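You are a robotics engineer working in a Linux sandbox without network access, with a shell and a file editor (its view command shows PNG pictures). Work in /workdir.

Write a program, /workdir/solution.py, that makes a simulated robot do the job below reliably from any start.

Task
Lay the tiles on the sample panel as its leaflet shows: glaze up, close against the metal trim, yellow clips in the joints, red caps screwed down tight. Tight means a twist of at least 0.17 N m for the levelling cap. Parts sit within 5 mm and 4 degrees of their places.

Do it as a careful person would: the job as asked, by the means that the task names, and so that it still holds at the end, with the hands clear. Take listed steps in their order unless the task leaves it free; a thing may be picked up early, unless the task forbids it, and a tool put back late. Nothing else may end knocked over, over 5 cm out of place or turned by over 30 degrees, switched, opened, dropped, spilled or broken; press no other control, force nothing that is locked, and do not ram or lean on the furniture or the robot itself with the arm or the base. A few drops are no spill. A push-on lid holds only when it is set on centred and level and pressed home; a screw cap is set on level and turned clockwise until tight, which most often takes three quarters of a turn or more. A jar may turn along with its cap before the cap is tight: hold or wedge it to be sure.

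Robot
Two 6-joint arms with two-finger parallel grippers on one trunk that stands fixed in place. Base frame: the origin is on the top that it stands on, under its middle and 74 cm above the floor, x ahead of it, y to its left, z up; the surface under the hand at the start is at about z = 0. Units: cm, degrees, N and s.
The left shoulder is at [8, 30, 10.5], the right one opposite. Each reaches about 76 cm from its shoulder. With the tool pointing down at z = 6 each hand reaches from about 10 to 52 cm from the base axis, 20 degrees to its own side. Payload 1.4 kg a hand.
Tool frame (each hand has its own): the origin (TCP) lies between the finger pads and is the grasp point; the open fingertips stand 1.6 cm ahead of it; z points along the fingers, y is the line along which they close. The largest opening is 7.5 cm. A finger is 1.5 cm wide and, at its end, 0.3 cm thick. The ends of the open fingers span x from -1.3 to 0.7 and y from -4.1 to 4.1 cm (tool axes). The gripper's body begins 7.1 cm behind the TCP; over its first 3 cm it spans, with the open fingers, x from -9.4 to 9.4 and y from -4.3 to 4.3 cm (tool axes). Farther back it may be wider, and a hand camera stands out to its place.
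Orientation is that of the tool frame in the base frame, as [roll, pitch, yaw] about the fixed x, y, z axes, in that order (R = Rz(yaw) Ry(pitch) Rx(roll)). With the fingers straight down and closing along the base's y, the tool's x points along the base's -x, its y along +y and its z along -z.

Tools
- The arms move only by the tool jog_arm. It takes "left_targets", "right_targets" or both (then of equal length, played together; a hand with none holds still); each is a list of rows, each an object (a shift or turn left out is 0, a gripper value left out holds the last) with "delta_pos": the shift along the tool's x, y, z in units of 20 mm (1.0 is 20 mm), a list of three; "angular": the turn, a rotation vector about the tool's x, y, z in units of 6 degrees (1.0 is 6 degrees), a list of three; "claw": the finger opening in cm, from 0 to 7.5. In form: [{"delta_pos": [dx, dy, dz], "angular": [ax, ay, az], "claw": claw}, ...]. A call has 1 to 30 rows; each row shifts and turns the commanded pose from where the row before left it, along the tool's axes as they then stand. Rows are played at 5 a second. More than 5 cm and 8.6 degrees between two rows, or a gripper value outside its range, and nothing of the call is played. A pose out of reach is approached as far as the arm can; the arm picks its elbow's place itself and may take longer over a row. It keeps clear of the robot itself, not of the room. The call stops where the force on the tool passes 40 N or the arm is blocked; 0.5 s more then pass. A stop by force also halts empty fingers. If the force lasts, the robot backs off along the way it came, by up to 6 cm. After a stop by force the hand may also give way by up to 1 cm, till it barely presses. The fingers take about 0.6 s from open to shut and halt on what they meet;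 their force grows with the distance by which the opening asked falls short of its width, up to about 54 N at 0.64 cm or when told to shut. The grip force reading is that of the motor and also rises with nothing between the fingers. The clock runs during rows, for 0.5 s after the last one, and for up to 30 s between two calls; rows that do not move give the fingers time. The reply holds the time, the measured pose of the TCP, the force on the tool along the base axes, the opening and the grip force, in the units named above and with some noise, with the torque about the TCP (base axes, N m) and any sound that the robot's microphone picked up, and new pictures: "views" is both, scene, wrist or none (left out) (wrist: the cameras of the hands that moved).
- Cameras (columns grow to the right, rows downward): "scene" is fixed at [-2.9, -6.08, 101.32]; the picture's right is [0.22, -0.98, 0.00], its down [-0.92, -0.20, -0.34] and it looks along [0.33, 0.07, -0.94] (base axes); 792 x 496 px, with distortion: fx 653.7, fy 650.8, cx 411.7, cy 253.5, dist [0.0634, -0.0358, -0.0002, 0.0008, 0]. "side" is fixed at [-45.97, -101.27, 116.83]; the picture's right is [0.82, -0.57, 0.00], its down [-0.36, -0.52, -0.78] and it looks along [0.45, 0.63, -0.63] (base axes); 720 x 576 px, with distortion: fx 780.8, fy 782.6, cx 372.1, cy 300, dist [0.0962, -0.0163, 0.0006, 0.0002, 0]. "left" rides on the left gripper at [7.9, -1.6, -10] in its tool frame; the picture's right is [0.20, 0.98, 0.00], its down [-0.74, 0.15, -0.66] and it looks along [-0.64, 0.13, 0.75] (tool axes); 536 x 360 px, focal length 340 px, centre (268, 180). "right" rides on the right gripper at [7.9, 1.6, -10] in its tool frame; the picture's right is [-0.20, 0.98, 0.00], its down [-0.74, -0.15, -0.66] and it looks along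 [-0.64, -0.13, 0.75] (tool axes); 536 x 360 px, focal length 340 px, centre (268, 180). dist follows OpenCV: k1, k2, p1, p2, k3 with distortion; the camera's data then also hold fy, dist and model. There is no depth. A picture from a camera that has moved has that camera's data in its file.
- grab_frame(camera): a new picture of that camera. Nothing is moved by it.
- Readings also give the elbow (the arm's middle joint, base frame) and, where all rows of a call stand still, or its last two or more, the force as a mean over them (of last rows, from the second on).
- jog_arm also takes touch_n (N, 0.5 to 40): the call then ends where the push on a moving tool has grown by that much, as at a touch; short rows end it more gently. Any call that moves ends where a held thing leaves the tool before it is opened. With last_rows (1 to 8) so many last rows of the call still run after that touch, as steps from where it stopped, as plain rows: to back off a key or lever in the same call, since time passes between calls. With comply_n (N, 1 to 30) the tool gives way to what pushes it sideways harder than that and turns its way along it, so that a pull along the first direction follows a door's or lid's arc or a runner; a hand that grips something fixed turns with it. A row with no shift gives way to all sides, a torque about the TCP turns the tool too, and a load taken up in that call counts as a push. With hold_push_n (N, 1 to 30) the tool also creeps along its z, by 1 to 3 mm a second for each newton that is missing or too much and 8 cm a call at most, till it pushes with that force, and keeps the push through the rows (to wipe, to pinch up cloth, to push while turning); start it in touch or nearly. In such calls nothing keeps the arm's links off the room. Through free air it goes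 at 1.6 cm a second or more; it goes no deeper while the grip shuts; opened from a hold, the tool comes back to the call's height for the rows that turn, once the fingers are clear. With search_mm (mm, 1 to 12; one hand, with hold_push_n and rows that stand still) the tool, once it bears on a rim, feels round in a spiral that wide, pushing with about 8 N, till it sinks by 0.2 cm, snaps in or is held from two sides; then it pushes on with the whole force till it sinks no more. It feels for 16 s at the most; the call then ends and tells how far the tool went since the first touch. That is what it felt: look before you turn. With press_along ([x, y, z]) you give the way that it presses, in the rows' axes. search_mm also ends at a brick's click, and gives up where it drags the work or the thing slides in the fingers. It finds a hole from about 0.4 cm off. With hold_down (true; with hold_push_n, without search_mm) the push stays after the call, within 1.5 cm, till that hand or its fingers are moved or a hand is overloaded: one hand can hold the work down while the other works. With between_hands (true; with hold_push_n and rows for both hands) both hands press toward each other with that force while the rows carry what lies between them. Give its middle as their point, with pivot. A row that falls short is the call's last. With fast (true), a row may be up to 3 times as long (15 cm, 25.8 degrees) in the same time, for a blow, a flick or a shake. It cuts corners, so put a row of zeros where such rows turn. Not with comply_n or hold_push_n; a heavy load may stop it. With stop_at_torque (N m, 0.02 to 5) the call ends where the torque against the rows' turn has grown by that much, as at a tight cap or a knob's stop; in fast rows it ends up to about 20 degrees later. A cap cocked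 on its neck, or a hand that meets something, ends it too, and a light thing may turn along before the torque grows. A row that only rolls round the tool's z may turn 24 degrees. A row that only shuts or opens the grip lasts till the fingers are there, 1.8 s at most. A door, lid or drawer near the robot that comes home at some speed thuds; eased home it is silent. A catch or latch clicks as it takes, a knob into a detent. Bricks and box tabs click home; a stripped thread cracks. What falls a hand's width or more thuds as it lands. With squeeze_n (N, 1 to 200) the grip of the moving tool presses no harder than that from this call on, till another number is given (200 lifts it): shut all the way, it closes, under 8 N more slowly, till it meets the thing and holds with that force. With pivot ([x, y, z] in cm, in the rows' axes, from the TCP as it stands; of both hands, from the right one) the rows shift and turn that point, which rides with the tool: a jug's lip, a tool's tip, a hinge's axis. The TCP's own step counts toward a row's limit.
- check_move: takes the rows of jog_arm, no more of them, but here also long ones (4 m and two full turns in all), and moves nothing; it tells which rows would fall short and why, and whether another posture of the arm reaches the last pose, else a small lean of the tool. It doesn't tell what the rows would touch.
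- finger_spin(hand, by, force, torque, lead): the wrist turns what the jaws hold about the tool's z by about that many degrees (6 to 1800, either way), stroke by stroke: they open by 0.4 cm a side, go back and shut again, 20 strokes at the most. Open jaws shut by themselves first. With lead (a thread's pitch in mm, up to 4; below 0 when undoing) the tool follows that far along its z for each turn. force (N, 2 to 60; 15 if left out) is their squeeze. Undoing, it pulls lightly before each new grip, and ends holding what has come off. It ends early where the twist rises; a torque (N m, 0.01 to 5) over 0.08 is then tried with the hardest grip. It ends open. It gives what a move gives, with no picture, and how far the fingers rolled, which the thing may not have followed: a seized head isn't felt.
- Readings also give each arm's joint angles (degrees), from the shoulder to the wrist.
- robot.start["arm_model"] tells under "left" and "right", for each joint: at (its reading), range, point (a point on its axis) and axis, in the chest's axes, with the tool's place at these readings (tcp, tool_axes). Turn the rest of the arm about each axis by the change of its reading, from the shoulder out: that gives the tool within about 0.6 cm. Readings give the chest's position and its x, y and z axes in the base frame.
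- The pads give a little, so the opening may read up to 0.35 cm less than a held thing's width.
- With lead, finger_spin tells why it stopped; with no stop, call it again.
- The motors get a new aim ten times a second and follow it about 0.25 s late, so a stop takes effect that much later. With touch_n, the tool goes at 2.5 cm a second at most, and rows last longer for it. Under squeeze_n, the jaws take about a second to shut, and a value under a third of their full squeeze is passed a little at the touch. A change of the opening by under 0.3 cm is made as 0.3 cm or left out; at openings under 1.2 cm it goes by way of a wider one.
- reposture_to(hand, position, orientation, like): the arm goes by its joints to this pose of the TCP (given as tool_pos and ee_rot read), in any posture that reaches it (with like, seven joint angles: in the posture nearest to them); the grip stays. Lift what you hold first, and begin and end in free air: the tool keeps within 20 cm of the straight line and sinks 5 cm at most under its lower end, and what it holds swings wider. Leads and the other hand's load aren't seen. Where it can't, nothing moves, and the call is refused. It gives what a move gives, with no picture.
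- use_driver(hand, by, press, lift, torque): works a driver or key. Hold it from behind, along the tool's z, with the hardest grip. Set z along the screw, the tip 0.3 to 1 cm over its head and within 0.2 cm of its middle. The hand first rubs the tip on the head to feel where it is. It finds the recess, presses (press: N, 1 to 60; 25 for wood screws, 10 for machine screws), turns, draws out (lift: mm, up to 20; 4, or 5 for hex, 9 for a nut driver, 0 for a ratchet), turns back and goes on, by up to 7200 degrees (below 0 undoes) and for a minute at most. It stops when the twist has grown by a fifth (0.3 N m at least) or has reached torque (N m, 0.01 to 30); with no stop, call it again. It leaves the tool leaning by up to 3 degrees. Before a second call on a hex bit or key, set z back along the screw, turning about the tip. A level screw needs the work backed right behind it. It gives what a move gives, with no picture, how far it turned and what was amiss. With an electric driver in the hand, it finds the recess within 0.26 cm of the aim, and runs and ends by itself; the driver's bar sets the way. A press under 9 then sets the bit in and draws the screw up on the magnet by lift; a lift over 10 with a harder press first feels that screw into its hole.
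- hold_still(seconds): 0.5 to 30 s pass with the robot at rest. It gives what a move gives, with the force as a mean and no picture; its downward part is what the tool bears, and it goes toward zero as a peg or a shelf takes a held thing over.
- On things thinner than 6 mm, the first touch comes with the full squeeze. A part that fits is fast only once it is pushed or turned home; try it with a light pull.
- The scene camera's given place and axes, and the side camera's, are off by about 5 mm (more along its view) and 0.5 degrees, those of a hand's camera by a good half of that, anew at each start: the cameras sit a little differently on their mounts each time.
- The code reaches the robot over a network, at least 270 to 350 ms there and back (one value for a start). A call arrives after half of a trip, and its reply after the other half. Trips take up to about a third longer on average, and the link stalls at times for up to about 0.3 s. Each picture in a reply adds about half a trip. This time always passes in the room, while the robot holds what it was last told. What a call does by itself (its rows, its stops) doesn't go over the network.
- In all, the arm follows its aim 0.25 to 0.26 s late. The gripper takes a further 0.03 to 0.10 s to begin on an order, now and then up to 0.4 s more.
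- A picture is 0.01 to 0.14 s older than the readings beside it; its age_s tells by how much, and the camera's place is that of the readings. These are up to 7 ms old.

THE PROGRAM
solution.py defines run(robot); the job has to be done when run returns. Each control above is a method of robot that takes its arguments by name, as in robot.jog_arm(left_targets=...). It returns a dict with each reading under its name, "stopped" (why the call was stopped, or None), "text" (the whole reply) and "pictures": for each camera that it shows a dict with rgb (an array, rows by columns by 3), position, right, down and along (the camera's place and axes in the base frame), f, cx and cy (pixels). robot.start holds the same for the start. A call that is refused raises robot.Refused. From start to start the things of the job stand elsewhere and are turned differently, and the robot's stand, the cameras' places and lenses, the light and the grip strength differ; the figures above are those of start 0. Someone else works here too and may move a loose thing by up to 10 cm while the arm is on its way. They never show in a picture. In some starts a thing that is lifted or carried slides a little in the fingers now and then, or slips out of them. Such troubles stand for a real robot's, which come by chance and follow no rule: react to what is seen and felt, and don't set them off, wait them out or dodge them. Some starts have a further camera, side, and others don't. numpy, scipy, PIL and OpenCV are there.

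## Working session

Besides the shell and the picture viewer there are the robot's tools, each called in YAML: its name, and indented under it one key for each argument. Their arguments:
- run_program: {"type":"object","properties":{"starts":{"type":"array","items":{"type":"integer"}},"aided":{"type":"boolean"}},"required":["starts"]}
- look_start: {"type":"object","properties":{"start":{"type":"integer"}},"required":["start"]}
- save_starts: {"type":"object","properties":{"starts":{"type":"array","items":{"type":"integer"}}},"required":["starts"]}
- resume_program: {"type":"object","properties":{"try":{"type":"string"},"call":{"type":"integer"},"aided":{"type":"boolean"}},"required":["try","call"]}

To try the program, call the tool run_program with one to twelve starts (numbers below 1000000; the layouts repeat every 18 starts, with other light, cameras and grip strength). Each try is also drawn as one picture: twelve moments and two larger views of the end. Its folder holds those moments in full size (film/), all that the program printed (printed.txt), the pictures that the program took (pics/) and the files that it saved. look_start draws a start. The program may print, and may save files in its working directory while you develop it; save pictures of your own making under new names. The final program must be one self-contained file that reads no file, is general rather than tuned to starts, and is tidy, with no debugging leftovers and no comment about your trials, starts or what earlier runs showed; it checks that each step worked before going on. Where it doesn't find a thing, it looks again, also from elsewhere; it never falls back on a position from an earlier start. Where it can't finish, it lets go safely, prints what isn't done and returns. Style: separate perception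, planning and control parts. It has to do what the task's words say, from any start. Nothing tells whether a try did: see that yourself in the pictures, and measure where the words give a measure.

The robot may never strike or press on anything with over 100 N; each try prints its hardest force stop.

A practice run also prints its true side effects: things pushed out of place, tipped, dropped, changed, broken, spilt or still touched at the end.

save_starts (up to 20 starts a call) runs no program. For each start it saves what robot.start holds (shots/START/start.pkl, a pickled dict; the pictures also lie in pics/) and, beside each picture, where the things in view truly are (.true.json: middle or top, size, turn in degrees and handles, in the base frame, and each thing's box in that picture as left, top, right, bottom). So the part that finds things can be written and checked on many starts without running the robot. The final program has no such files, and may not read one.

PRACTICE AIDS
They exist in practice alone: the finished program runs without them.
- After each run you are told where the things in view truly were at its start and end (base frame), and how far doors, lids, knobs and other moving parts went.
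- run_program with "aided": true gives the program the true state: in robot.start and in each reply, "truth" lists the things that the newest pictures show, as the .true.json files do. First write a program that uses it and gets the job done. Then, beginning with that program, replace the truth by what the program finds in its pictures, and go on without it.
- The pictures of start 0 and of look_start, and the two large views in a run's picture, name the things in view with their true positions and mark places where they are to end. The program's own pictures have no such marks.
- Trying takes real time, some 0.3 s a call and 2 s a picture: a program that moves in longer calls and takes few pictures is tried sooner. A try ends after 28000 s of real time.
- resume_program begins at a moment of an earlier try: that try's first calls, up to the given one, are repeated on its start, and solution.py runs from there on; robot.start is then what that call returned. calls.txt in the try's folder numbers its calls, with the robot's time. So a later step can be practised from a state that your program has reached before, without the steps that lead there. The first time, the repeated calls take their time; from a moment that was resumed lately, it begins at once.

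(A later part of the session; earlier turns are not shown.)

run_program:
  starts: [0,1,3]
  aided: true

```text
start 0: the program ran to its end; ended at 223 s after 106 calls; force stops 0; side effects: none; picture: runs/015_start0/film.png
truly, at the start (base frame, cm): tile sample panel middle [38.5, 9.5, 2.7], turned -90.0 degrees; green brick tile middle [46.0, 37.0, 2.2], turned -90.0 degrees; white brick tile middle [46.0, -18.0, 2.2], turned -90.0 degrees; white brick tile middle [37.8, -18.0, 2.2], turned -90.0 degrees; green brick tile middle [37.8, 37.0, 2.2], turned -90.0 degrees; green brick tile middle [29.6, 37.0, 2.2], turned -90.0 degrees; white brick tile middle [29.6, -18.0, 2.2], turned -90.0 degrees; levelling clip middle [19.6, 35.0, 2.9], turned 61.0 degrees; levelling clip middle [23.0, 27.5, 2.9], turned -90.0 degrees; levelling clip middle [24.2, 22.5, 2.9], turned -28.0 degrees; levelling clip middle [17.9, 17.9, 2.5], turned 113.0 degrees; levelling cap middle [18.3, 5.3, 2.1], turned -112.0 degrees; levelling cap middle [18.7, -2.3, 2.2], turned -138.0 degrees; levelling cap middle [23.0, -8.5, 2.4], turned -90.0 degrees; levelling cap middle [11.9, -15.2, 1.5], turned 164.0 degrees; tile sample kit board middle [34.5, 9.5, 0.9], turned -90.0 degrees
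truly, at the end (base frame, cm): tile sample panel middle [38.5, 9.5, 2.7], turned -90.0 degrees; green brick tile middle [46.0, 37.0, 2.2], turned -90.0 degrees; white brick tile middle [44.6, 2.0, 3.9], turned -90.0 degrees; white brick tile middle [37.8, -18.0, 2.2], turned -90.0 degrees; green brick tile middle [37.8, 37.0, 2.2], turned -90.0 degrees; green brick tile middle [44.6, 17.2, 3.9], turned 90.0 degrees; white brick tile middle [29.6, -18.0, 2.2], turned -90.0 degrees; levelling clip middle [19.6, 35.0, 2.9], turned 61.0 degrees; levelling clip middle [23.0, 27.5, 2.9], turned -90.0 degrees; levelling clip middle [39.4, 20.1, 5.1], turned -90.0 degrees; levelling clip middle [17.9, 17.9, 2.5], turned 113.0 degrees; levelling cap middle [18.3, 5.3, 2.1], turned -112.0 degrees; levelling cap middle [18.7, -2.3, 2.2], turned -138.0 degrees; levelling cap middle [23.0, -8.5, 2.4], turned -90.0 degrees; levelling cap middle [11.9, -15.2, 1.5], turned 164.0 degrees; tile sample kit board middle [34.5, 9.5, 0.9], turned -90.0 degrees
[100 212] look#23 l panel 279/300 corr [-0.08 -0.18 0.03 0.16 -0.03 -0.24] | held 59/70 d [0.04 0.02 -0.27 -0.24 -0.7 -0.1] est-true [-0.07 0.04 0.13]
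[106 223] Traceback (most recent call last): File "solution.py", line 2028, in run if slot.part is None:job.fill(slot);checkpoint(str(slot)) ~~~~~~~~^

start 1: the program ran to its end; ended at 226 s after 110 calls; force stops 0; side effects: none; picture: runs/015_start1/film.png
truly, at the start (base frame, cm): tile sample panel middle [38.5, 9.5, 2.7], turned -90.0 degrees; green brick tile middle [46.0, 37.0, 2.2], turned -90.0 degrees; white brick tile middle [46.0, -18.0, 2.2], turned -90.0 degrees; white brick tile middle [37.8, -18.0, 2.2], turned -90.0 degrees; green brick tile middle [37.8, 37.0, 2.2], turned -90.0 degrees; green brick tile middle [29.6, 37.0, 2.2], turned -90.0 degrees; white brick tile middle [29.6, -18.0, 2.2], turned -90.0 degrees; levelling clip middle [22.6, 39.0, 2.9], turned 128.0 degrees; levelling clip middle [21.8, 31.0, 2.9], turned 168.0 degrees; levelling clip middle [15.2, 14.6, 2.0], turned 4.0 degrees; levelling clip middle [21.6, 14.3, 2.9], turned -166.0 degrees; levelling cap middle [21.6, 7.6, 2.4], turned 87.0 degrees; levelling cap middle [18.8, -2.7, 2.2], turned -149.0 degrees; levelling cap middle [23.3, -9.4, 2.4], turned 8.0 degrees; levelling cap middle [7.8, -9.5, 1.5], turned -79.0 degrees; tile sample kit board middle [34.5, 9.5, 0.9], turned -90.0 degrees
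truly, at the end (base frame, cm): tile sample panel middle [38.5, 9.5, 2.7], turned -90.0 degrees; green brick tile middle [46.0, 37.0, 2.2], turned -90.0 degrees; white brick tile middle [44.6, 1.8, 3.9], turned -90.0 degrees; white brick tile middle [37.8, -18.0, 2.2], turned -90.0 degrees; green brick tile middle [44.6, 17.2, 3.9], turned 90.0 degrees; green brick tile middle [29.6, 37.0, 2.2], turned -90.0 degrees; white brick tile middle [29.6, -18.0, 2.2], turned -90.0 degrees; levelling clip middle [22.6, 39.0, 2.9], turned 128.0 degrees; levelling clip middle [21.8, 31.0, 2.9], turned 168.0 degrees; levelling clip middle [15.2, 14.6, 2.0], turned 4.0 degrees; levelling clip middle [39.5, 20.2, 5.1], turned 90.0 degrees; levelling cap middle [21.6, 7.6, 2.4], turned 87.0 degrees; levelling cap middle [18.8, -2.7, 2.2], turned -149.0 degrees; levelling cap middle [23.3, -9.4, 2.4], turned 8.0 degrees; levelling cap middle [7.8, -9.5, 1.5], turned -79.0 degrees; tile sample kit board middle [34.5, 9.5, 0.9], turned -90.0 degrees
[104 215] look#23 l panel 247/288 corr [-0.07 -0.23 0.07 -0.34 -0.11 -0.35] | held 62/71 d [-0.03 0.04 -0.14 -0.07 -0.56 -0.02] est-true [0.02 0.03 -0
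[110 226] Traceback (most recent call last): File "solution.py", line 2028, in run if slot.part is None:job.fill(slot);checkpoint(str(slot)) ~~~~~~~~^

start 3: the program ran to its end; ended at 130 s after 59 calls; force stops 0; side effects: splash tile1 is still touched; picture: runs/015_start3/film.png
truly, at the start (base frame, cm): tile sample panel middle [38.5, 9.5, 2.7], turned -90.0 degrees; green brick tile middle [46.0, 37.0, 2.2], turned -90.0 degrees; white brick tile middle [46.0, -18.0, 2.2], turned -90.0 degrees; white brick tile middle [37.8, -18.0, 2.2], turned -90.0 degrees; green brick tile middle [37.8, 37.0, 2.2], turned -90.0 degrees; green brick tile middle [29.6, 37.0, 2.2], turned -90.0 degrees; white brick tile middle [29.6, -18.0, 2.2], turned -90.0 degrees; levelling clip middle [17.3, 38.7, 2.0], turned 64.0 degrees; levelling clip middle [23.1, 33.3, 2.9], turned 113.0 degrees; levelling clip middle [12.4, 12.6, 2.0], turned -143.0 degrees; levelling clip middle [24.4, 19.6, 2.9], turned -164.0 degrees; levelling cap middle [21.4, 5.8, 2.4], turned 149.0 degrees; levelling cap middle [23.0, -1.5, 2.4], turned -90.0 degrees; levelling cap middle [20.7, -7.8, 2.4], turned 35.0 degrees; levelling cap middle [9.7, -6.2, 1.5], turned 56.0 degrees; tile sample kit board middle [34.5, 9.5, 0.9], turned -90.0 degrees
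truly, at the end (base frame, cm): tile sample panel middle [38.5, 9.5, 2.7], turned -90.0 degrees; green brick tile middle [46.0, 37.0, 2.2], turned -90.0 degrees; white brick tile middle [43.3, 1.1, 5.4], turned -90.0 degrees; white brick tile middle [37.8, -18.0, 2.2], turned -90.0 degrees; green brick tile middle [37.8, 37.0, 2.2], turned -90.0 degrees; green brick tile middle [44.6, 17.2, 3.9], turned 90.0 degrees; white brick tile middle [29.6, -18.0, 2.2], turned -90.0 degrees; levelling clip middle [17.3, 38.7, 2.0], turned 64.0 degrees; levelling clip middle [23.1, 33.3, 2.9], turned 113.0 degrees; levelling clip middle [12.4, 12.6, 2.0], turned -143.0 degrees; levelling clip middle [24.4, 19.6, 2.9], turned -164.0 degrees; levelling cap middle [21.4, 5.8, 2.4], turned 149.0 degrees; levelling cap middle [23.0, -1.5, 2.4], turned -90.0 degrees; levelling cap middle [20.7, -7.8, 2.4], turned 35.0 degrees; levelling cap middle [9.7, -6.2, 1.5], turned 56.0 degrees; tile sample kit board middle [34.5, 9.5, 0.9], turned -90.0 degrees
[59 129] look#13 r panel 150/196 corr [0.06 -0.17 0. 0.23 -0. -0.02] | held 62/74 d [-1.22 -0. 0.2 0.55 0.64 -0.05] est-true [0. 1.2 -0.08] true [-3.8
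[59 129] Traceback (most recent call last): File "solution.py", line 2028, in run if slot.part is None:job.fill(slot);checkpoint(str(slot)) ~~~~~~~~^^
```

```bash
cd /workdir; for s in 0 1 3; do head -6 runs/015_start$s/log.txt | cut -c1-100;  tail -3 runs/015_start$s/log.txt | rev | cut -c1-170 | rev; done
```

```text
[5 18] look#0 r panel 702/722 corr [0.21 1.58 0.2 1.83 -1.62 0.24]
[7 22] look#1 r panel 321/361 corr [-0.22 0.18 0.08 0.14 -0.56 0.26]
[9 27] look#2 r panel 543/560 corr [-0.01 -0.04 -0.03 0.11 0.03 -0.23]
[12 38] look#3 l panel 543/587 corr [0.76 0.97 -0.19 2.27 1.01 -1.]
[14 42] look#4 l panel 455/461 corr [-0.09 -0.07 0.01 0.1 -0.21 -0.01]
[16 46] look#5 l panel 387/390 corr [-0.18 -0.12 0.09 -0.4 -0.02 -0.17]
[5 18] look#0 r panel 635/683 corr [0.05 0.48 0.15 0.92 -2.55 0.89]
[7 23] look#1 r panel 280/371 corr [-0.37 0.51 -0.3 1.18 -0.29 -0.03]
[9 27] look#2 r panel 489/514 corr [0.4 -0.62 0.31 -0.35 -0.13 -0.04]
[12 38] look#3 l panel 524/592 corr [0.73 0.62 -0.52 2.75 4.54 -0.17]
[14 42] look#4 l panel 432/468 corr [-0.13 -0.18 0.05 0.23 -0.1 -0.22]
[16 46] look#5 l panel 396/402 corr [-0.11 -0.16 0.05 -0.38 0.04 0.08]
[5 18] look#0 r panel 607/636 corr [0.48 -0.28 -0.16 -2.9 0.48 4.12]
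[7 22] look#1 r panel 357/370 corr [-0.12 0.17 0.04 -0.01 -0.41 0.21]
[9 27] look#2 r panel 441/479 corr [-0.06 0.02 -0.09 0.07 0.2 -0.35]
[12 38] look#3 l panel 573/621 corr [0.13 -0.15 0.3 -0.25 -3.6 0.27]
[14 42] look#4 l panel 431/472 corr [-0.3 -0.2 0.01 0.35 0.07 -0.28]
[16 46] look#5 l panel 435/461 corr [-0.04 0.02 -0.02 -0.34 0.16 0.09]bash: rev: command not found
bash: rev: command not found
bash: rev: command not found
bash: rev: command not found
bash: rev: command not found
bash: rev: command not found
```

```bash
cd /workdir; ls; ls src dev; wc -l src/*; tail -3 runs/015_start0/log.txt; tail -3 runs/015_start1/log.txt
```

```text
dev
pics
runs
shots
solution.py
src
start0
dev:
ba.py
ba0.pkl
ba1.pkl
ba2.py
base0.py
build.py
crop.py
ed.py
edge_rows.pkl
fing.pkl
fing.py
fing2.py
g.py
h.py
hook.py
jl.py
kfit.py
kfit2.py
kin.py
l15.png
leaf.py
leafs.png
lg.sh
lib.py
m.png
m2.png
mont.py
mont0.png
mont1.png
mont2.png
mt.py
off.py
sh.py
shape.py
shape2.py
t.py
t_blob.py
t_col.py
t_edge.py
t_plan.py
t_scene.py
t_slide.py
t_tile.py
tab.py
tr.py
u.py
x1.py
x2.py
zoom.py

src:
10_geometry.py
20_kit.py
30_vision.py
35_finders.py
40_state.py
50_planning.py
60_control.py
70_job.py
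  193 src/10_geometry.py
   96 src/20_kit.py
  332 src/30_vision.py
  230 src/35_finders.py
  380 src/40_state.py
  286 src/50_planning.py
  178 src/60_control.py
  238 src/70_job.py
 1933 total
[94 200] measure clip True 67/89 d [0.01 0.04 0. 0.14 0.02 -0.55] est-true [0.06 0.05 0.] true [-22.9 -2.3 2.9] yaw -28 tilt 0
[100 212] look#23 l panel 279/300 corr [-0.08 -0.18 0.03 0.16 -0.03 -0.24] | held 59/70 d [0.04 0.02 -0.27 -0.24 -0.7 -0.1] est-true [-0.07 0.04 0.13] true [-7.8 -4.5 7.2] yaw -90 tilt 0
[106 223] Traceback (most recent call last): File "solution.py", line 2028, in run if slot.part is None:job.fill(slot);checkpoint(str(slot)) ~~~~~~~~^^^^^^ File "solution.py", line 1931, in fill self.lay_clip(arm, slot) ~~~~~~~~~~~~~^^^^^^^^^^^ File "solution.py", line 1922, in lay_clip self.push_home(arm, slot, 0) ~~~~~~~~~~~~~~^^^^^^^^^^^^^^ File "solution.py", line 1873, in push_home direction, touching, _ = self.plan_push(arm, slot, axis) ~~~~~~~~~~~~~~^^^^^^^^^^^^^^^^^ File "solution.py", line 1902, in plan_push raise Setback(f"the {slot} cannot be reached for a push") <run_path>.Setback: the clip of row 1, left cannot be reached for a push
[98 203] measure clip True 88/89 d [-0.41 0.33 -0.07 0.2 0.02 -0.] est-true [0.02 0.09 0.] true [-25.5 -10.5 2.9] yaw -166 tilt 0
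[104 215] look#23 l panel 247/288 corr [-0.07 -0.23 0.07 -0.34 -0.11 -0.35] | held 62/71 d [-0.03 0.04 -0.14 -0.07 -0.56 -0.02] est-true [0.02 0.03 -0.01] true [-7.9 -4.6 7.4] yaw 90 tilt 1
[110 226] Traceback (most recent call last): File "solution.py", line 2028, in run if slot.part is None:job.fill(slot);checkpoint(str(slot)) ~~~~~~~~^^^^^^ File "solution.py", line 1931, in fill self.lay_clip(arm, slot) ~~~~~~~~~~~~~^^^^^^^^^^^ File "solution.py", line 1922, in lay_clip self.push_home(arm, slot, 0) ~~~~~~~~~~~~~~^^^^^^^^^^^^^^ File "solution.py", line 1873, in push_home direction, touching, _ = self.plan_push(arm, slot, axis) ~~~~~~~~~~~~~~^^^^^^^^^^^^^^^^^ File "solution.py", line 1902, in plan_push raise Setback(f"the {slot} cannot be reached for a push") <run_path>.Setback: the clip of row 1, left cannot be reached for a push
```

```bash
cd /workdir; cat src/10_geometry.py src/20_kit.py
```

```text
"""Lays the tiles, levelling clips and caps on the sample panel as its leaflet shows.

Parts: geometry, the kit, perception, state estimation, planning, control, the job.
Lengths are in cm, and a pose is a 4 x 4 matrix in the base frame.
"""
import copy
import functools
import itertools

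import cv2
import numpy as np
from scipy.ndimage import gaussian_filter1d

# ======================================================================================
# Geometry
# ======================================================================================

DEG = np.pi / 180
EX, EY, EZ = np.eye(3)
HANDS = ("left", "right")
SIDE = {"left": 1, "right": -1}
inv = np.linalg.inv
norm = np.linalg.norm


def unit(v):
    v = np.asarray(v, float)
    return v / np.maximum(norm(v, axis=-1, keepdims=True), 1e-12)


def rotation(vector):
    return cv2.Rodrigues(np.array(vector, float))[0]


def rotation_vector(matrix):
    skew = 0.5 * (matrix - matrix.T)[[2, 0, 1], [1, 2, 0]]
    sine, cosine = norm(skew), 0.5 * (np.trace(matrix) - 1)
    if cosine < -0.99:
        return cv2.Rodrigues(np.array(matrix, float))[0].ravel()
    return skew * (np.arctan2(sine, cosine) / sine if sine > 1e-12 else 1.0)


def make_pose(position=(0, 0, 0), turn=np.eye(3)):
    pose = np.eye(4)
    pose[:3, :3], pose[:3, 3] = turn, position
    return pose


def flat_pose(position, yaw=0.0):
    return make_pose(position, rotation(yaw * EZ))


def squared_up(matrix):
    left, _, right = np.linalg.svd(np.asarray(matrix, float))
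    return left @ right


def apply(pose, points):
    return np.asarray(points, float) @ pose[:3, :3].T + pose[:3, 3]


def shifted(pose, shift):
    return make_pose(pose[:3, 3] + shift, pose[:3, :3])


def nudged(pose, step):
    """The pose shifted by step[:3] and turned about its own origin by step[3:]."""
    return make_pose(pose[:3, 3] + step[:3], rotation(step[3:]) @ pose[:3, :3])


def step_between(first, second):
    return np.r_[second[:3, 3] - first[:3, 3], rotation_vector(second[:3, :3] @ first[:3, :3].T)]


def between(first, second, share):
    return nudged(first, share * step_between(first, second))


def yaw_of(pose):
    return np.arctan2(pose[1, 0] - pose[0, 1], pose[0, 0] + pose[1, 1])


def tilt_of(pose):
    return np.arccos(np.clip(pose[2, 2], -1, 1))


def turn_onto(first, second):
    """The shortest rotation that takes one direction to another."""
    axis = np.cross(unit(first), unit(second))
    return rotation(unit(axis) * np.arctan2(norm(axis), unit(first) @ unit(second)))


def turn_about(point, turn):
    return make_pose(point - turn @ point, turn)


def spread(shift, turn):
    """The covariance of a pose from its deviations along and about the three axes."""
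    return np.diag(np.r_[np.broadcast_to(shift, 3), np.broadcast_to(turn, 3)] ** 2)


def box(low, high):
    return np.array(list(itertools.product(*zip(low, high))), float)


def ring(radius, height, count=40):
    angles = np.linspace(0, 2 * np.pi, count, endpoint=False)
    return np.c_[radius * np.cos(angles), radius * np.sin(angles), np.full(count, height)]


def along(first, second, count):
    """Points spread along a segment, and its direction at each."""
    first, second = np.array(first, float), np.array(second, float)
    share = (np.arange(count)[:, None] + 0.5) / count
    return first + share * (second - first), np.tile(unit(second - first), (count, 1))


class Chain:
    """The six joints of one arm (angles in radians)."""

    MARGINS = np.array([(6, -6), (6, -6), (28, -8), (3, -3), (12, -12), (4, -4)])

    def __init__(self, start, hand):
        model = start["arm_model"][hand]
        chest = make_pose(start["chest position"], squared_up(np.array(start["chest axes"]).T))
        self.used = [i for i, axis in enumerate(model["axis"]) if norm(axis) > 0.5]
        self.rest = np.array(model["at"])[self.used] * DEG
        self.low, self.high = ((np.array(model["range"])[self.used] + self.MARGINS) * DEG).T
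        self.points = apply(chest, np.array(model["point"])[self.used])
        self.axes = unit(np.array(model["axis"])[self.used]) @ chest[:3, :3].T
        self.tool = chest @ make_pose(model["tcp"], squared_up(np.array(model["tool_axes"]).T))
        self.base = self.points[0]

    def forward(self, angles):
        """The tool's pose, and a point on each joint's axis with that axis."""
        turn, shift = np.eye(3), np.zeros(3)
        points, axes = np.empty((6, 3)), np.empty((6, 3))
        for i in range(6):
            points[i], axes[i] = turn @ self.points[i] + shift, turn @ self.axes[i]
            turn = turn @ rotation(self.axes[i] * (angles[i] - self.rest[i]))
            shift = points[i] - turn @ self.points[i]
        return make_pose(shift, turn) @ self.tool, points, axes

    @staticmethod
    def jacobian(pose, points, axes):
        arm = pose[:3, 3] - points
        sweep = axes[:, [1, 2, 0]] * arm[:, [2, 0, 1]] - axes[:, [2, 0, 1]] * arm[:, [1, 2, 0]]
        return np.hstack([sweep, axes]).T

    def seed(self, pose):
        reach, rest = pose[:2, 3] - self.base[:2], self.tool[:2, 3] - self.base[:2]
        swing = np.arctan2(reach[1], reach[0]) - np.arctan2(rest[1], rest[0])
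        roll = yaw_of(pose @ inv(self.tool)) - swing
        angles = self.rest.copy()
        angles[0] += swing * self.axes[0, 2]
        angles[5] += ((roll + np.pi) % (2 * np.pi) - np.pi) * self.axes[5, 2]
        return angles

    def inverse(self, pose, seed=None):
        """Joint angles for a pose with the elbow up, limits aside; None if it is too far."""
        angles = self.seed(pose) if seed is None else np.array(seed)
        weight = np.array([1, 1, 1, 20, 20, 20.0])
        for _ in range(14):
            now, points, axes = self.forward(angles)
            error = step_between(now, pose) * weight
            if norm(error) < 2e-3:
                return angles
            jacobian = self.jacobian(now, points, axes) * weight[:, None]
            change = np.linalg.solve(jacobian.T @ jacobian + 0.3 * np.eye(6), jacobian.T @ error)
            angles = angles + change * min(1, 0.45 / np.abs(change).max())
            angles[2] = max(angles[2], self.low[2] - 8 * DEG)
        return None

    def nearest(self, pose, seed):
        """Joint angles within the limits that reach a pose's place, and its turn as far as they can."""
        angles, weight = np.clip(seed, self.low, self.high), np.array([1, 1, 1, 2, 2, 2.0])
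        for _ in range(12):
            now, points, axes = self.forward(angles)
            error = step_between(now, pose) * weight
            jacobian = self.jacobian(now, points, axes) * weight[:, None]
            for _ in range(2):
                change = np.linalg.solve(jacobian.T @ jacobian + 0.2 * np.eye(6), jacobian.T @ error)
                jacobian[:, (angles <= self.low) & (change < 0) | (angles >= self.high) & (change > 0)] = 0
            angles = np.clip(angles + change * min(1, 0.3 / max(np.abs(change).max(), 1e-9)), self.low, self.high)
            if np.abs(change).max() < 1e-4:
                break
        return angles

    def slack(self, angles):
        """How far the joint nearest to its limit is from it."""
        return np.minimum(angles - self.low, self.high - angles).min()


# ======================================================================================
# The kit, the leaflet and the gripper
# ======================================================================================

# The panel's frame: origin under the inner corner of the trim, at the height of the bench,
# x towards the far trim and y towards the left trim.
BOARD_TOP, RACK_TOP, SLAB_TOP, RIB_TOP, TRIM_TOP = 0.9, 1.7, 3.13, 3.43, 4.4
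PANEL_LOW, PANEL_HIGH = np.array([-18.6, -31.75, BOARD_TOP]), np.array([1.3, 1.25, SLAB_TOP])
PANEL_MIDDLE = np.r_[(PANEL_LOW + PANEL_HIGH)[:2] / 2, RIB_TOP]
BOARD = np.array([-27.7, -57.25, 0]), np.array([2.3, 26.75, BOARD_TOP])
RACKS = [(np.array([-20.5, y - 5.6, 0]), np.array([1.8, y + 5.6, RACK_TOP])) for y in (12.25, -42.75)]
TRIMS = (((0, -31.42, SLAB_TOP), (1, 1, TRIM_TOP)), ((-18.07, 0, SLAB_TOP), (1, 1, TRIM_TOP)))
RIB_ENDS, RIB_WIDTH, RIB_PITCH = (-18.07, -0.08), 0.36, 0.75
RIBS = np.concatenate([np.linspace(*group) for group in (
    (-0.28, -3.09, 5), (-6.08, -9.10, 5), (-12.08, -18.40, 8), (-21.39, -24.40, 5), (-27.40, -31.04, 6))])
LANES = (-4.6, -10.6, -19.9, -25.9)

# Each part's frame has its origin in the middle of its underside, with z up.
TILE = np.array([5.0, 15.0, 0.9])
GLAZE_START, GLAZE_ROUNDING = 0.58, 0.05
TILE_TOP = RIB_TOP + TILE[2]
FOOT = np.array([3.6, 2.4, 0.15])
STEM = np.array([0.2, 1.0, 4.0])
CAP_HEIGHT, SKIRT_RADIUS, SKIRT_RIM, NECK_RADIUS, NECK_START, BORE_RADIUS = 3.0, 1.88, 0.3, 1.25, 1.5, 0.62
JOINT, TRIM_GAP = 0.3, 0.03


def standing(size):
    return np.array([-size[0] / 2, -size[1] / 2, 0]), np.array([size[0] / 2, size[1] / 2, size[2]])


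class Kind:
    """A sort of part: its colour, its convex pieces, and the boxes that hide what is behind it."""

    def __init__(self, name, shape, colour, pieces, boxes):
        self.name, self.shape, self.colour, self.pieces, self.boxes = name, shape, colour, pieces, boxes
        self.corners = np.vstack(pieces)
        self.edge_noise = 2.0 if shape == "tile" else 1.2
        self.middle = np.array([0, 0, 0.4 * self.corners[:, 2].max()])


GREEN, WHITE = (Kind(f"{colour} tile", "tile", colour, [box(*standing(TILE))], [standing(TILE)])
                for colour in ("green", "white"))
CLIP = Kind("clip", "clip", "yellow", [box(*standing(FOOT)), box(*standing(STEM))], [standing(FOOT), standing(STEM)])
CAP = Kind("cap", "cap", "red",
           [np.vstack([ring(SKIRT_RADIUS, 0), ring(SKIRT_RADIUS, SKIRT_RIM), ring(NECK_RADIUS, NECK_START)]),
            np.vstack([ring(NECK_RADIUS, NECK_START), ring(NECK_RADIUS, CAP_HEIGHT)])],
           [standing((3.6, 3.6, 1.0)), standing((2.5, 2.5, CAP_HEIGHT))])
KINDS = (GREEN, WHITE, CLIP, CAP)


class Slot:
    """The place of one part on the panel."""

    def __init__(self, kind, row, column, position):
        self.kind, self.row, self.column, self.pose = kind, row, column, make_pose(position)
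        self.part = None

    def __str__(self):
        return f"{self.kind.name} of row {self.row + 1}, {HANDS[self.column]}"


def leaflet():
    """The slots in the leaflet's order: chequered rows from the far trim on, each followed
    by the two clips of its joint, and last a cap for each clip."""
    slots, caps = [], []
    for row in range(3):
        x = -TRIM_GAP - TILE[0] / 2 - row * (TILE[0] + JOINT)
        for column in range(2):
            y = -TRIM_GAP - TILE[1] / 2 - column * (TILE[1] + JOINT)
            slots.append(Slot((GREEN, WHITE)[(row + column) % 2], row, column, (x, y, RIB_TOP)))
        for column in range(2 if row < 2 else 0):
            joint = x - (TILE[0] + JOINT) / 2, LANES[2 * column + row]
            slots.append(Slot(CLIP, row, column, (*joint, SLAB_TOP)))
            caps.append(Slot(CAP, row, column, (*joint, TILE_TOP)))
    return slots + caps


# A finger in the tool's frame, y counted outward from its pad: the corners of its outline
# as the hand's camera sees it, and its sections as (z, least x, thickness there, greatest thickness).
FINGERTIP, BLADE, WIDEST = 1.5, 0.66, 7.5
FINGER_OUTLINE = np.array([(-3.74, 0.15, -2.13), (-0.62, -0.01, 1.40), (0.65, 0.02, 1.50),
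                           (0.65, 0.29, 1.50), (0.66, 0.77, -1.21), (0.64, 2.07, -4.26)])
FINGER_SECTIONS = ((FINGERTIP, -0.62, 0.3, 0.3), (-1.2, -2.95, 0.5, 0.8), (-2.2, -3.85, 0.6, 1.2),
                   (-5.0, -7.4, 1.8, 2.45), (-7.1, -9.4, 2.6, 2.6))
PALM = (-9.4, -4.3, -10.1), (0.7, 4.3, -7.1)
CAMERA_BODY = (6.5, -3.2, -12.6), (9.6, 3.2, -9.0)


def finger_pieces(opening):
    """The convex pieces of both fingers."""
    sections = [np.array([(BLADE, 0, z), (BLADE, thick, z), (back, thin, z), (back, 0, z)]) + opening / 2 * EY
                for z, back, thin, thick in FINGER_SECTIONS]
    return [np.vstack(pair) * (1, side, 1) for side in (1, -1) for pair in zip(sections, sections[1:])]
```

```bash
cd /workdir; cat src/30_vision.py
```

```text
# ======================================================================================
# Perception: pictures, edges and model fits
# ======================================================================================

def sample(image, pixels):
    """The image's values at any array of pixel positions; zero outside of it."""
    flat = pixels.reshape(-1, 2).astype(np.float32) - 0.5
    count = len(flat)
    flat = np.vstack([flat, np.zeros((1000 - count % 1000, 2), np.float32)]).reshape(-1, 1000, 2)
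    values = cv2.remap(image, np.clip(flat, -9, 9999), None, cv2.INTER_LINEAR)
    return values.reshape((-1,) + image.shape[2:])[:count].reshape(pixels.shape[:-1] + image.shape[2:])


def ramp(values, low, high):
    return np.clip((values - low) / (high - low), 0, 1).astype(np.float32)


class View:
    """One picture, its camera's pose, and the part of it that the gripper leaves free."""

    def __init__(self, picture, opening=None):
        self.opening = opening
        self.rgb = cv2.GaussianBlur(np.asarray(picture["rgb"], np.float32), (0, 0), 0.6)
        self.focal = np.array([picture["f"], picture.get("fy", picture["f"])])
        self.centre = np.array([picture["cx"], picture["cy"]])
        self.distortion = np.array(picture.get("dist", np.zeros(5)), float)
        axes = np.array([picture["right"], picture["down"], picture["along"]])
        self.pose = make_pose(picture["position"], squared_up(axes.T))
        self.free = np.ones(self.rgb.shape[:2], np.float32)
        self.log = np.log(self.rgb + 8)
        self.channels = {"bright": np.log(self.rgb.mean(2) + 8)}

    def channel(self, name):
        """An image that is high where things have that colour."""
        if name not in self.channels:
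            red, green, blue = self.log[..., 0], self.log[..., 1], self.log[..., 2]
            if name == "yellow":
                value = (ramp(green - blue - 1.3 * np.maximum(red - green, 0.15), 0.12, 0.55)
                         * ramp(red - green, -0.15, 0))
            elif name == "red":
                value = ramp(red - green, 0.45, 0.85) * ramp(green - blue, 0.55, 0.35)
            elif name == "green":
                value = green - red
            else:
                value = blue
            self.channels[name] = value
        return self.channels[name]

    def project(self, points):
        local = (np.asarray(points, float) - self.pose[:3, 3]) @ self.pose[:3, :3]
        flat = local[..., :2] / np.maximum(local[..., 2:], 0.05)
        if self.distortion.any():
            square = np.minimum((flat ** 2).sum(-1, keepdims=True), 1.5)
            flat = flat * (1 + self.distortion[0] * square + self.distortion[1] * square ** 2)
        return flat * self.focal + self.centre

    def rays(self, pixels):
        seen = flat = (np.asarray(pixels, float) - self.centre) / self.focal
        for _ in range(4 if self.distortion.any() else 0):
            square = (flat ** 2).sum(-1, keepdims=True)
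            flat = seen / (1 + self.distortion[0] * square + self.distortion[1] * square ** 2)
        return np.concatenate([flat, np.ones_like(flat[..., :1])], -1) @ self.pose[:3, :3].T

    def on_level(self, pixels, height):
        """Where the pixels' rays meet a level plane."""
        rays = self.rays(pixels)
        return self.pose[:3, 3] + rays * (height - self.pose[2, 3]) / np.minimum(rays[..., 2:], -1e-3)

    def pixel_grid(self):
        rows, columns = np.indices(self.free.shape)
        return np.dstack([columns, rows]) + 0.5

    def cover(self, pieces, margin=0):
        """The mask of what these convex pieces cover."""
        mask = np.zeros(self.free.shape, np.uint8)
        for piece in pieces:
            pixels = np.clip(self.project(piece) - 0.5, -3000, 3000)
            cv2.fillConvexPoly(mask, cv2.convexHull(np.round(pixels * 8).astype(np.int32)), 1, shift=3)
        if margin:
            mask = cv2.dilate(mask, cv2.getStructuringElement(cv2.MORPH_ELLIPSE, (2 * margin + 1,) * 2))
        return mask > 0

    def mask_gripper(self, tool):
        self.free[self.cover([apply(tool, piece) for piece in finger_pieces(self.opening)], 3)] = 0
        rays = self.rays(self.pixel_grid()) @ tool[:3, :3]
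        self.free[np.arctan2(-rays[..., 0], rays[..., 2]) > 58 * DEG] = 0

    def around(self, point, radius):
        """The piece of this view that holds a ball; None if the ball is out of the picture."""
        pixels = self.project(point + box((-radius,) * 3, (radius,) * 3))
        left, top = np.clip(pixels.min(0), 0, None).astype(int)
        right, bottom = np.minimum(pixels.max(0), self.free.shape[::-1]).astype(int)
        if min(right - left, bottom - top) < 8:
            return None
        piece = copy.copy(self)
        piece.rgb, piece.log, piece.free = (image[top:bottom, left:right] for image in (self.rgb, self.log, self.free))
        piece.channels = {name: image[top:bottom, left:right] for name, image in self.channels.items()}
        piece.centre = self.centre - (left, top)
        return piece

    def shows(self, points):
        return sample(self.free, self.project(points)) > 0.99


def hidden(eye, points, boxes):
    """Which points lie behind or in one of the boxes, each a pose with two corners."""
    behind = np.zeros(len(points), bool)
    for pose, low, high in boxes:
        back = inv(pose)
        start = apply(back, eye)
        way = apply(back, points) - start
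        way[np.abs(way) < 1e-9] = 1e-9
        first, second = (np.asarray(low) - start) / way, (np.asarray(high) - start) / way
        enter, leave = np.minimum(first, second).max(1), np.maximum(first, second).min(1)
        behind |= (enter < leave) & (enter < 0.998) & (leave > 0)
    return behind


def outline(view, pose, pieces, spacing=4.0):
    """Points on the outline of a body made of convex pieces, with the body to their left."""
    pixels = [view.project(apply(pose, piece)) for piece in pieces]
    hulls = [cv2.convexHull(p.astype(np.float32), clockwise=True, returnPoints=False).ravel() for p in pixels]
    points, directions = [], []
    for i, (piece, seen, hull) in enumerate(zip(pieces, pixels, hulls)):
        following = np.roll(hull, -1)
        ends = np.r_[0, np.cumsum(norm(seen[following] - seen[hull], axis=1))]
        marks = np.arange(spacing / 2, ends[-1], max(spacing, ends[-1] / 200))
        side = np.searchsorted(ends, marks) - 1
        share = ((marks - ends[side]) / (ends[side + 1] - ends[side]))[:, None]
        first, second = piece[hull[side]], piece[following[side]]
        here = first + share * (second - first)
        way = unit(seen[following[side]] - seen[hull[side]])
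        outside = view.project(apply(pose, here)) + 1.5 * way[:, ::-1] * (-1, 1)
        keep = np.ones(len(here), bool)
        for j, (other, other_hull) in enumerate(zip(pixels, hulls)):
            if j != i:
                corners = other[other_hull]
                way, offsets = np.roll(corners, -1, 0) - corners, outside[:, None] - corners
                keep &= (offsets[..., 0] * way[:, 1] - offsets[..., 1] * way[:, 0]).min(1) < 0
        points.append(here[keep])
        directions.append(unit(second - first)[keep])
    return np.vstack(points), np.vstack(directions)


def edge_axes(view, points, directions):
    """The pixels of points on edges, with the edges' tangents and their normals to the left."""
    pixels = view.project(points)
    tangent = unit(view.project(points + 0.01 * directions) - pixels)
    return pixels, tangent, tangent[:, ::-1] * (1, -1)


EDGE_MIXES = {"bright": (1, 1, 1), "green": (-1, 1, 0), "white": (0, 0, 1)}


def find_edges(view, points, directions, cue, reach):
    """Seeks an edge across each point, within reach pixels. The cue's channel rises to the
    left of the direction; "any" takes every change of colour. Gives which points could be
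    looked at, which of them have an edge, the edges' pixels, and their normals."""
    pixels, tangent, normal = edge_axes(view, points, directions)
    offsets = np.arange(-np.ceil(reach) - 1.5, np.ceil(reach) + 1.6, 0.5)
    grid = (pixels[:, None, None] + offsets[:, None, None] * normal[:, None, None]
            + np.array([-1.2, 0, 1.2])[:, None] * tangent[:, None, None])
    free = (sample(view.free, grid) > 0.99).all(2)
    free = free[:, 2:] & free[:, :-2]
    offsets = offsets[1:-1]
    looked = free[:, np.abs(offsets) <= 1.5].all(1)
    colours = sample(view.rgb, grid).mean(2)
    change = norm(colours[:, 2:] - colours[:, :-2], axis=2)
    if cue == "any":
        strength, least = change / (colours[:, 1:-1].mean(2) + 8), 0.035
    else:
        profile = sample(view.channel(cue), grid).mean(2)
        strength, least = profile[:, 2:] - profile[:, :-2], 0.08 if cue in ("yellow", "red") else 0.018
    strength = strength * free
    rows, last = np.arange(len(points)), len(offsets) - 2
    best = np.clip((strength * np.exp(-0.5 * (offsets / reach) ** 2)).argmax(1), 1, last)
    found = looked & (strength[rows, best] > least)
    if cue in EDGE_MIXES:
        change = (colours[:, 2:] - colours[:, :-2]) @ EDGE_MIXES[cue]
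    for _ in range(3):
        before, here, after = (change[rows, best + k] for k in (-1, 0, 1))
        best = np.clip(best + (after > np.maximum(here, before)) - (before > np.maximum(here, after)), 1, last)
    before, here, after = (change[rows, best + k] for k in (-1, 0, 1))
    found &= (here >= before) & (here >= after) & free[rows, best]
    distance = offsets[best] + np.clip(0.25 * (before - after) / np.minimum(before - 2 * here + after, -1e-9), -1, 1)
    return looked, found, pixels + distance[:, None] * normal, normal


class Fit:
    """A fitted pose with its covariance, and how many of the edges looked for agree with it."""

    def __init__(self, pose, covariance, agreed, looked):
        self.pose, self.covariance, self.agreed, self.looked = pose, covariance, agreed, looked
        self.share = agreed / max(looked, 1)


def fit_edges(views, edges, prior, covariance, blockers=(), start=None, reaches=(6, 4, 3, 2, 2), noise=1.0):
    """Fits a body's pose to the views. edges(view, pose) lists its (points, directions, cue)."""
    pose = prior if start is None else start
    stiffness = information = inv(covariance)
    agreed = looked = 0
    for reach in reaches:
        matches, looked = [], 0
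        for view in views:
            for points, directions, cue in edges(view, pose):
                placed = apply(pose, points)
                keep = view.shows(placed) & ~hidden(view.pose[:3, 3], placed, blockers)
                if keep.any():
                    seen, found, pixels, normals = find_edges(
                        view, placed[keep], directions[keep] @ pose[:3, :3].T, cue, reach)
                    matches.append((view, points[keep][found], pixels[found], normals[found]))
                    looked += seen.sum()
        for _ in range(3):
            information, pull, agreed = stiffness.copy(), stiffness @ step_between(pose, prior), 0
            for view, points, pixels, normals in matches:
                placed = apply(pose, points)
                here = view.project(placed)
                errors = ((pixels - here) * normals).sum(1)
                slope = np.stack([((view.project(placed + 1e-3 * axis) - here) * normals).sum(1) / 1e-3
                                  for axis in np.eye(3)], 1)
                jacobian = np.hstack([slope, np.cross(placed - pose[:3, 3], slope)])
                weights = 1 / (1 + (errors / (0.35 * max(reach, 2 * noise))) ** 2) ** 1.5 / noise ** 2
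                information += jacobian.T @ (jacobian * weights[:, None])
                pull += jacobian.T @ (weights * errors)
                agreed += (np.abs(errors) < 0.9 * max(1.0, noise)).sum()
            pose = nudged(pose, np.linalg.solve(information, pull))
    return Fit(pose, inv(information), int(agreed), int(looked))


def step_grid(*ranges):
    """All steps whose six components come from these (largest, spacing) pairs; None keeps one at 0."""
    values = [np.arange(-round(r[0] / r[1]), round(r[0] / r[1]) + 1) * r[1] if r else [0.0] for r in ranges]
    return np.stack(np.meshgrid(*values), -1).reshape(-1, 6)


def search_edges(view, edges, pose, steps, blockers=(), span=2.5):
    """The pose, one of these steps away, with the most contrast across the body's edges."""
    score = -1e-3 * norm(steps, axis=1)
    for points, directions, cue in edges(view, pose):
        placed = apply(pose, points)
        keep = ~hidden(view.pose[:3, 3], placed, blockers)
        if cue == "any" or not keep.any():
            continue
        normal = edge_axes(view, placed[keep], directions[keep] @ pose[:3, :3].T)[2]
        pixels = view.project(placed[keep] + steps[:, None, :3] + np.cross(steps[:, None, 3:], placed[keep] - pose[:3, 3]))
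        inner, outer = pixels + span * normal, pixels - span * normal
        contrast = np.clip(sample(view.channel(cue), inner) - sample(view.channel(cue), outer), -0.1, 0.3)
        score += (contrast * (sample(view.free, inner) * sample(view.free, outer) > 0.99)).sum(1)
    return nudged(pose, steps[score.argmax()])


def joined(segments):
    points, directions = zip(*(along(*segment) for segment in segments))
    return np.vstack(points), np.vstack(directions)


def circle_edge(radius, height, count):
    points = ring(radius, height, count)
    return points, unit(np.cross(EZ, points * (1, 1, 0)))


def rib_segments():
    half = RIB_WIDTH / 2
    for y in RIBS:
        yield (-17.9, y - half, RIB_TOP), (-0.5, y - half, RIB_TOP), 14
        yield (-0.5, y + half, RIB_TOP), (-17.9, y + half, RIB_TOP), 14
        yield (RIB_ENDS[0], y + 0.1, RIB_TOP), (RIB_ENDS[0], y - 0.1, RIB_TOP), 1
        yield (RIB_ENDS[1], y - 0.1, RIB_TOP), (RIB_ENDS[1], y + 0.1, RIB_TOP), 1


RIB_EDGES = joined(rib_segments())
RIM_EDGES = joined([
    ((0, -0.5, TRIM_TOP), (0, -31, TRIM_TOP), 40), ((1, 0.5, TRIM_TOP), (1, -31, TRIM_TOP), 40),
    ((-0.5, 0, TRIM_TOP), (-17.6, 0, TRIM_TOP), 25), ((0.5, 1, TRIM_TOP), (-17.6, 1, TRIM_TOP), 25),
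    ((PANEL_LOW[0], 0.5, SLAB_TOP), (PANEL_LOW[0], -31.3, SLAB_TOP), 40),
    ((-18.2, PANEL_LOW[1], SLAB_TOP), (0.5, PANEL_LOW[1], SLAB_TOP), 25),
    ((-18.07, 0.2, TRIM_TOP), (-18.07, 0.8, TRIM_TOP), 2), ((0.2, -31.42, TRIM_TOP), (0.8, -31.42, TRIM_TOP), 2)])
CROSS_RIMS = joined([((x, -0.5, z), (x, -31, z), 40) for x, z in (
    (0, TRIM_TOP), (1, TRIM_TOP), (0, SLAB_TOP), (PANEL_LOW[0], SLAB_TOP), (PANEL_LOW[0], BOARD_TOP))])[0]


def panel_edges(view, pose):
    points, directions = RIB_EDGES
    placed = apply(pose, points)
    pixels, _, normal = edge_axes(view, placed, directions @ pose[:3, :3].T)
    across = view.project(placed + RIB_WIDTH * np.cross(EZ, directions) @ pose[:3, :3].T) - pixels
    wide = np.abs((across * normal).sum(1)) > 2.8
    return [(points[wide], directions[wide], "bright"), (*RIM_EDGES, "any")]


def tile_edges(view, pose, colour, blockers):
    """The rim of the glaze: on a side that the camera faces, where it meets the brown body."""
    eye, edges = view.pose[:3, 3], []
    corners = np.array([(1, -1, 0), (1, 1, 0), (-1, 1, 0), (-1, -1, 0)]) * TILE / 2
    for first, second, count in zip(corners, np.roll(corners, -1, 0), (44, 16, 44, 16)):
        points, directions = along(first + 0.03 * (second - first), second + 0.03 * (first - second), count)
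        outward = np.cross(directions[0], EZ)
        top, seam = points + TILE[2] * EZ - GLAZE_ROUNDING * outward, points + GLAZE_START * EZ
        facing = unit(apply(inv(pose), eye) - top) @ outward > (0.1 if colour == "green" else 0.45)
        open_side = ~hidden(eye, apply(pose, seam + 0.7 * outward), blockers) & facing
        edges.append((top[~open_side], directions[~open_side], colour))
        edges.append((seam[open_side], directions[open_side], "green"))
    return edges


def part_edges(kind, blockers=()):
    def edges(view, pose):
        if kind.shape == "tile":
            return tile_edges(view, pose, kind.colour, blockers)
        found = [(*outline(view, pose, kind.pieces, 3.0), kind.colour)]
        if kind is CAP and unit(view.pose[:3, 3] - apply(pose, CAP_HEIGHT * EZ)) @ pose[:3, 2] > 0.35:
            points, directions = circle_edge(BORE_RADIUS, CAP_HEIGHT, 20)
            found.append((points, -directions, "bright"))
        return found
    return edges


def fit_part(view, kind, prior, covariance, blockers=(), start=None, reach=7):
    return fit_edges([view], part_edges(kind, blockers), prior, covariance, blockers, start,
                     [*range(reach, 2, -2), 3, 2.5], kind.edge_noise)


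def finger_edges(view, _):
    segments = []
    for side in (1, -1):
        corners = (FINGER_OUTLINE + view.opening / 2 * EY) * (1, side, 1)
        for first, second, count, trim in zip(corners, corners[1:], (16, 6, 1, 10, 12), (0.08, 0.15, 0.3, 0.1, 0.1)):
            ends = first + trim * (second - first), second + trim * (first - second)
            segments.append((*ends[::side], count))
    return [(*joined(segments), "bright")]
```

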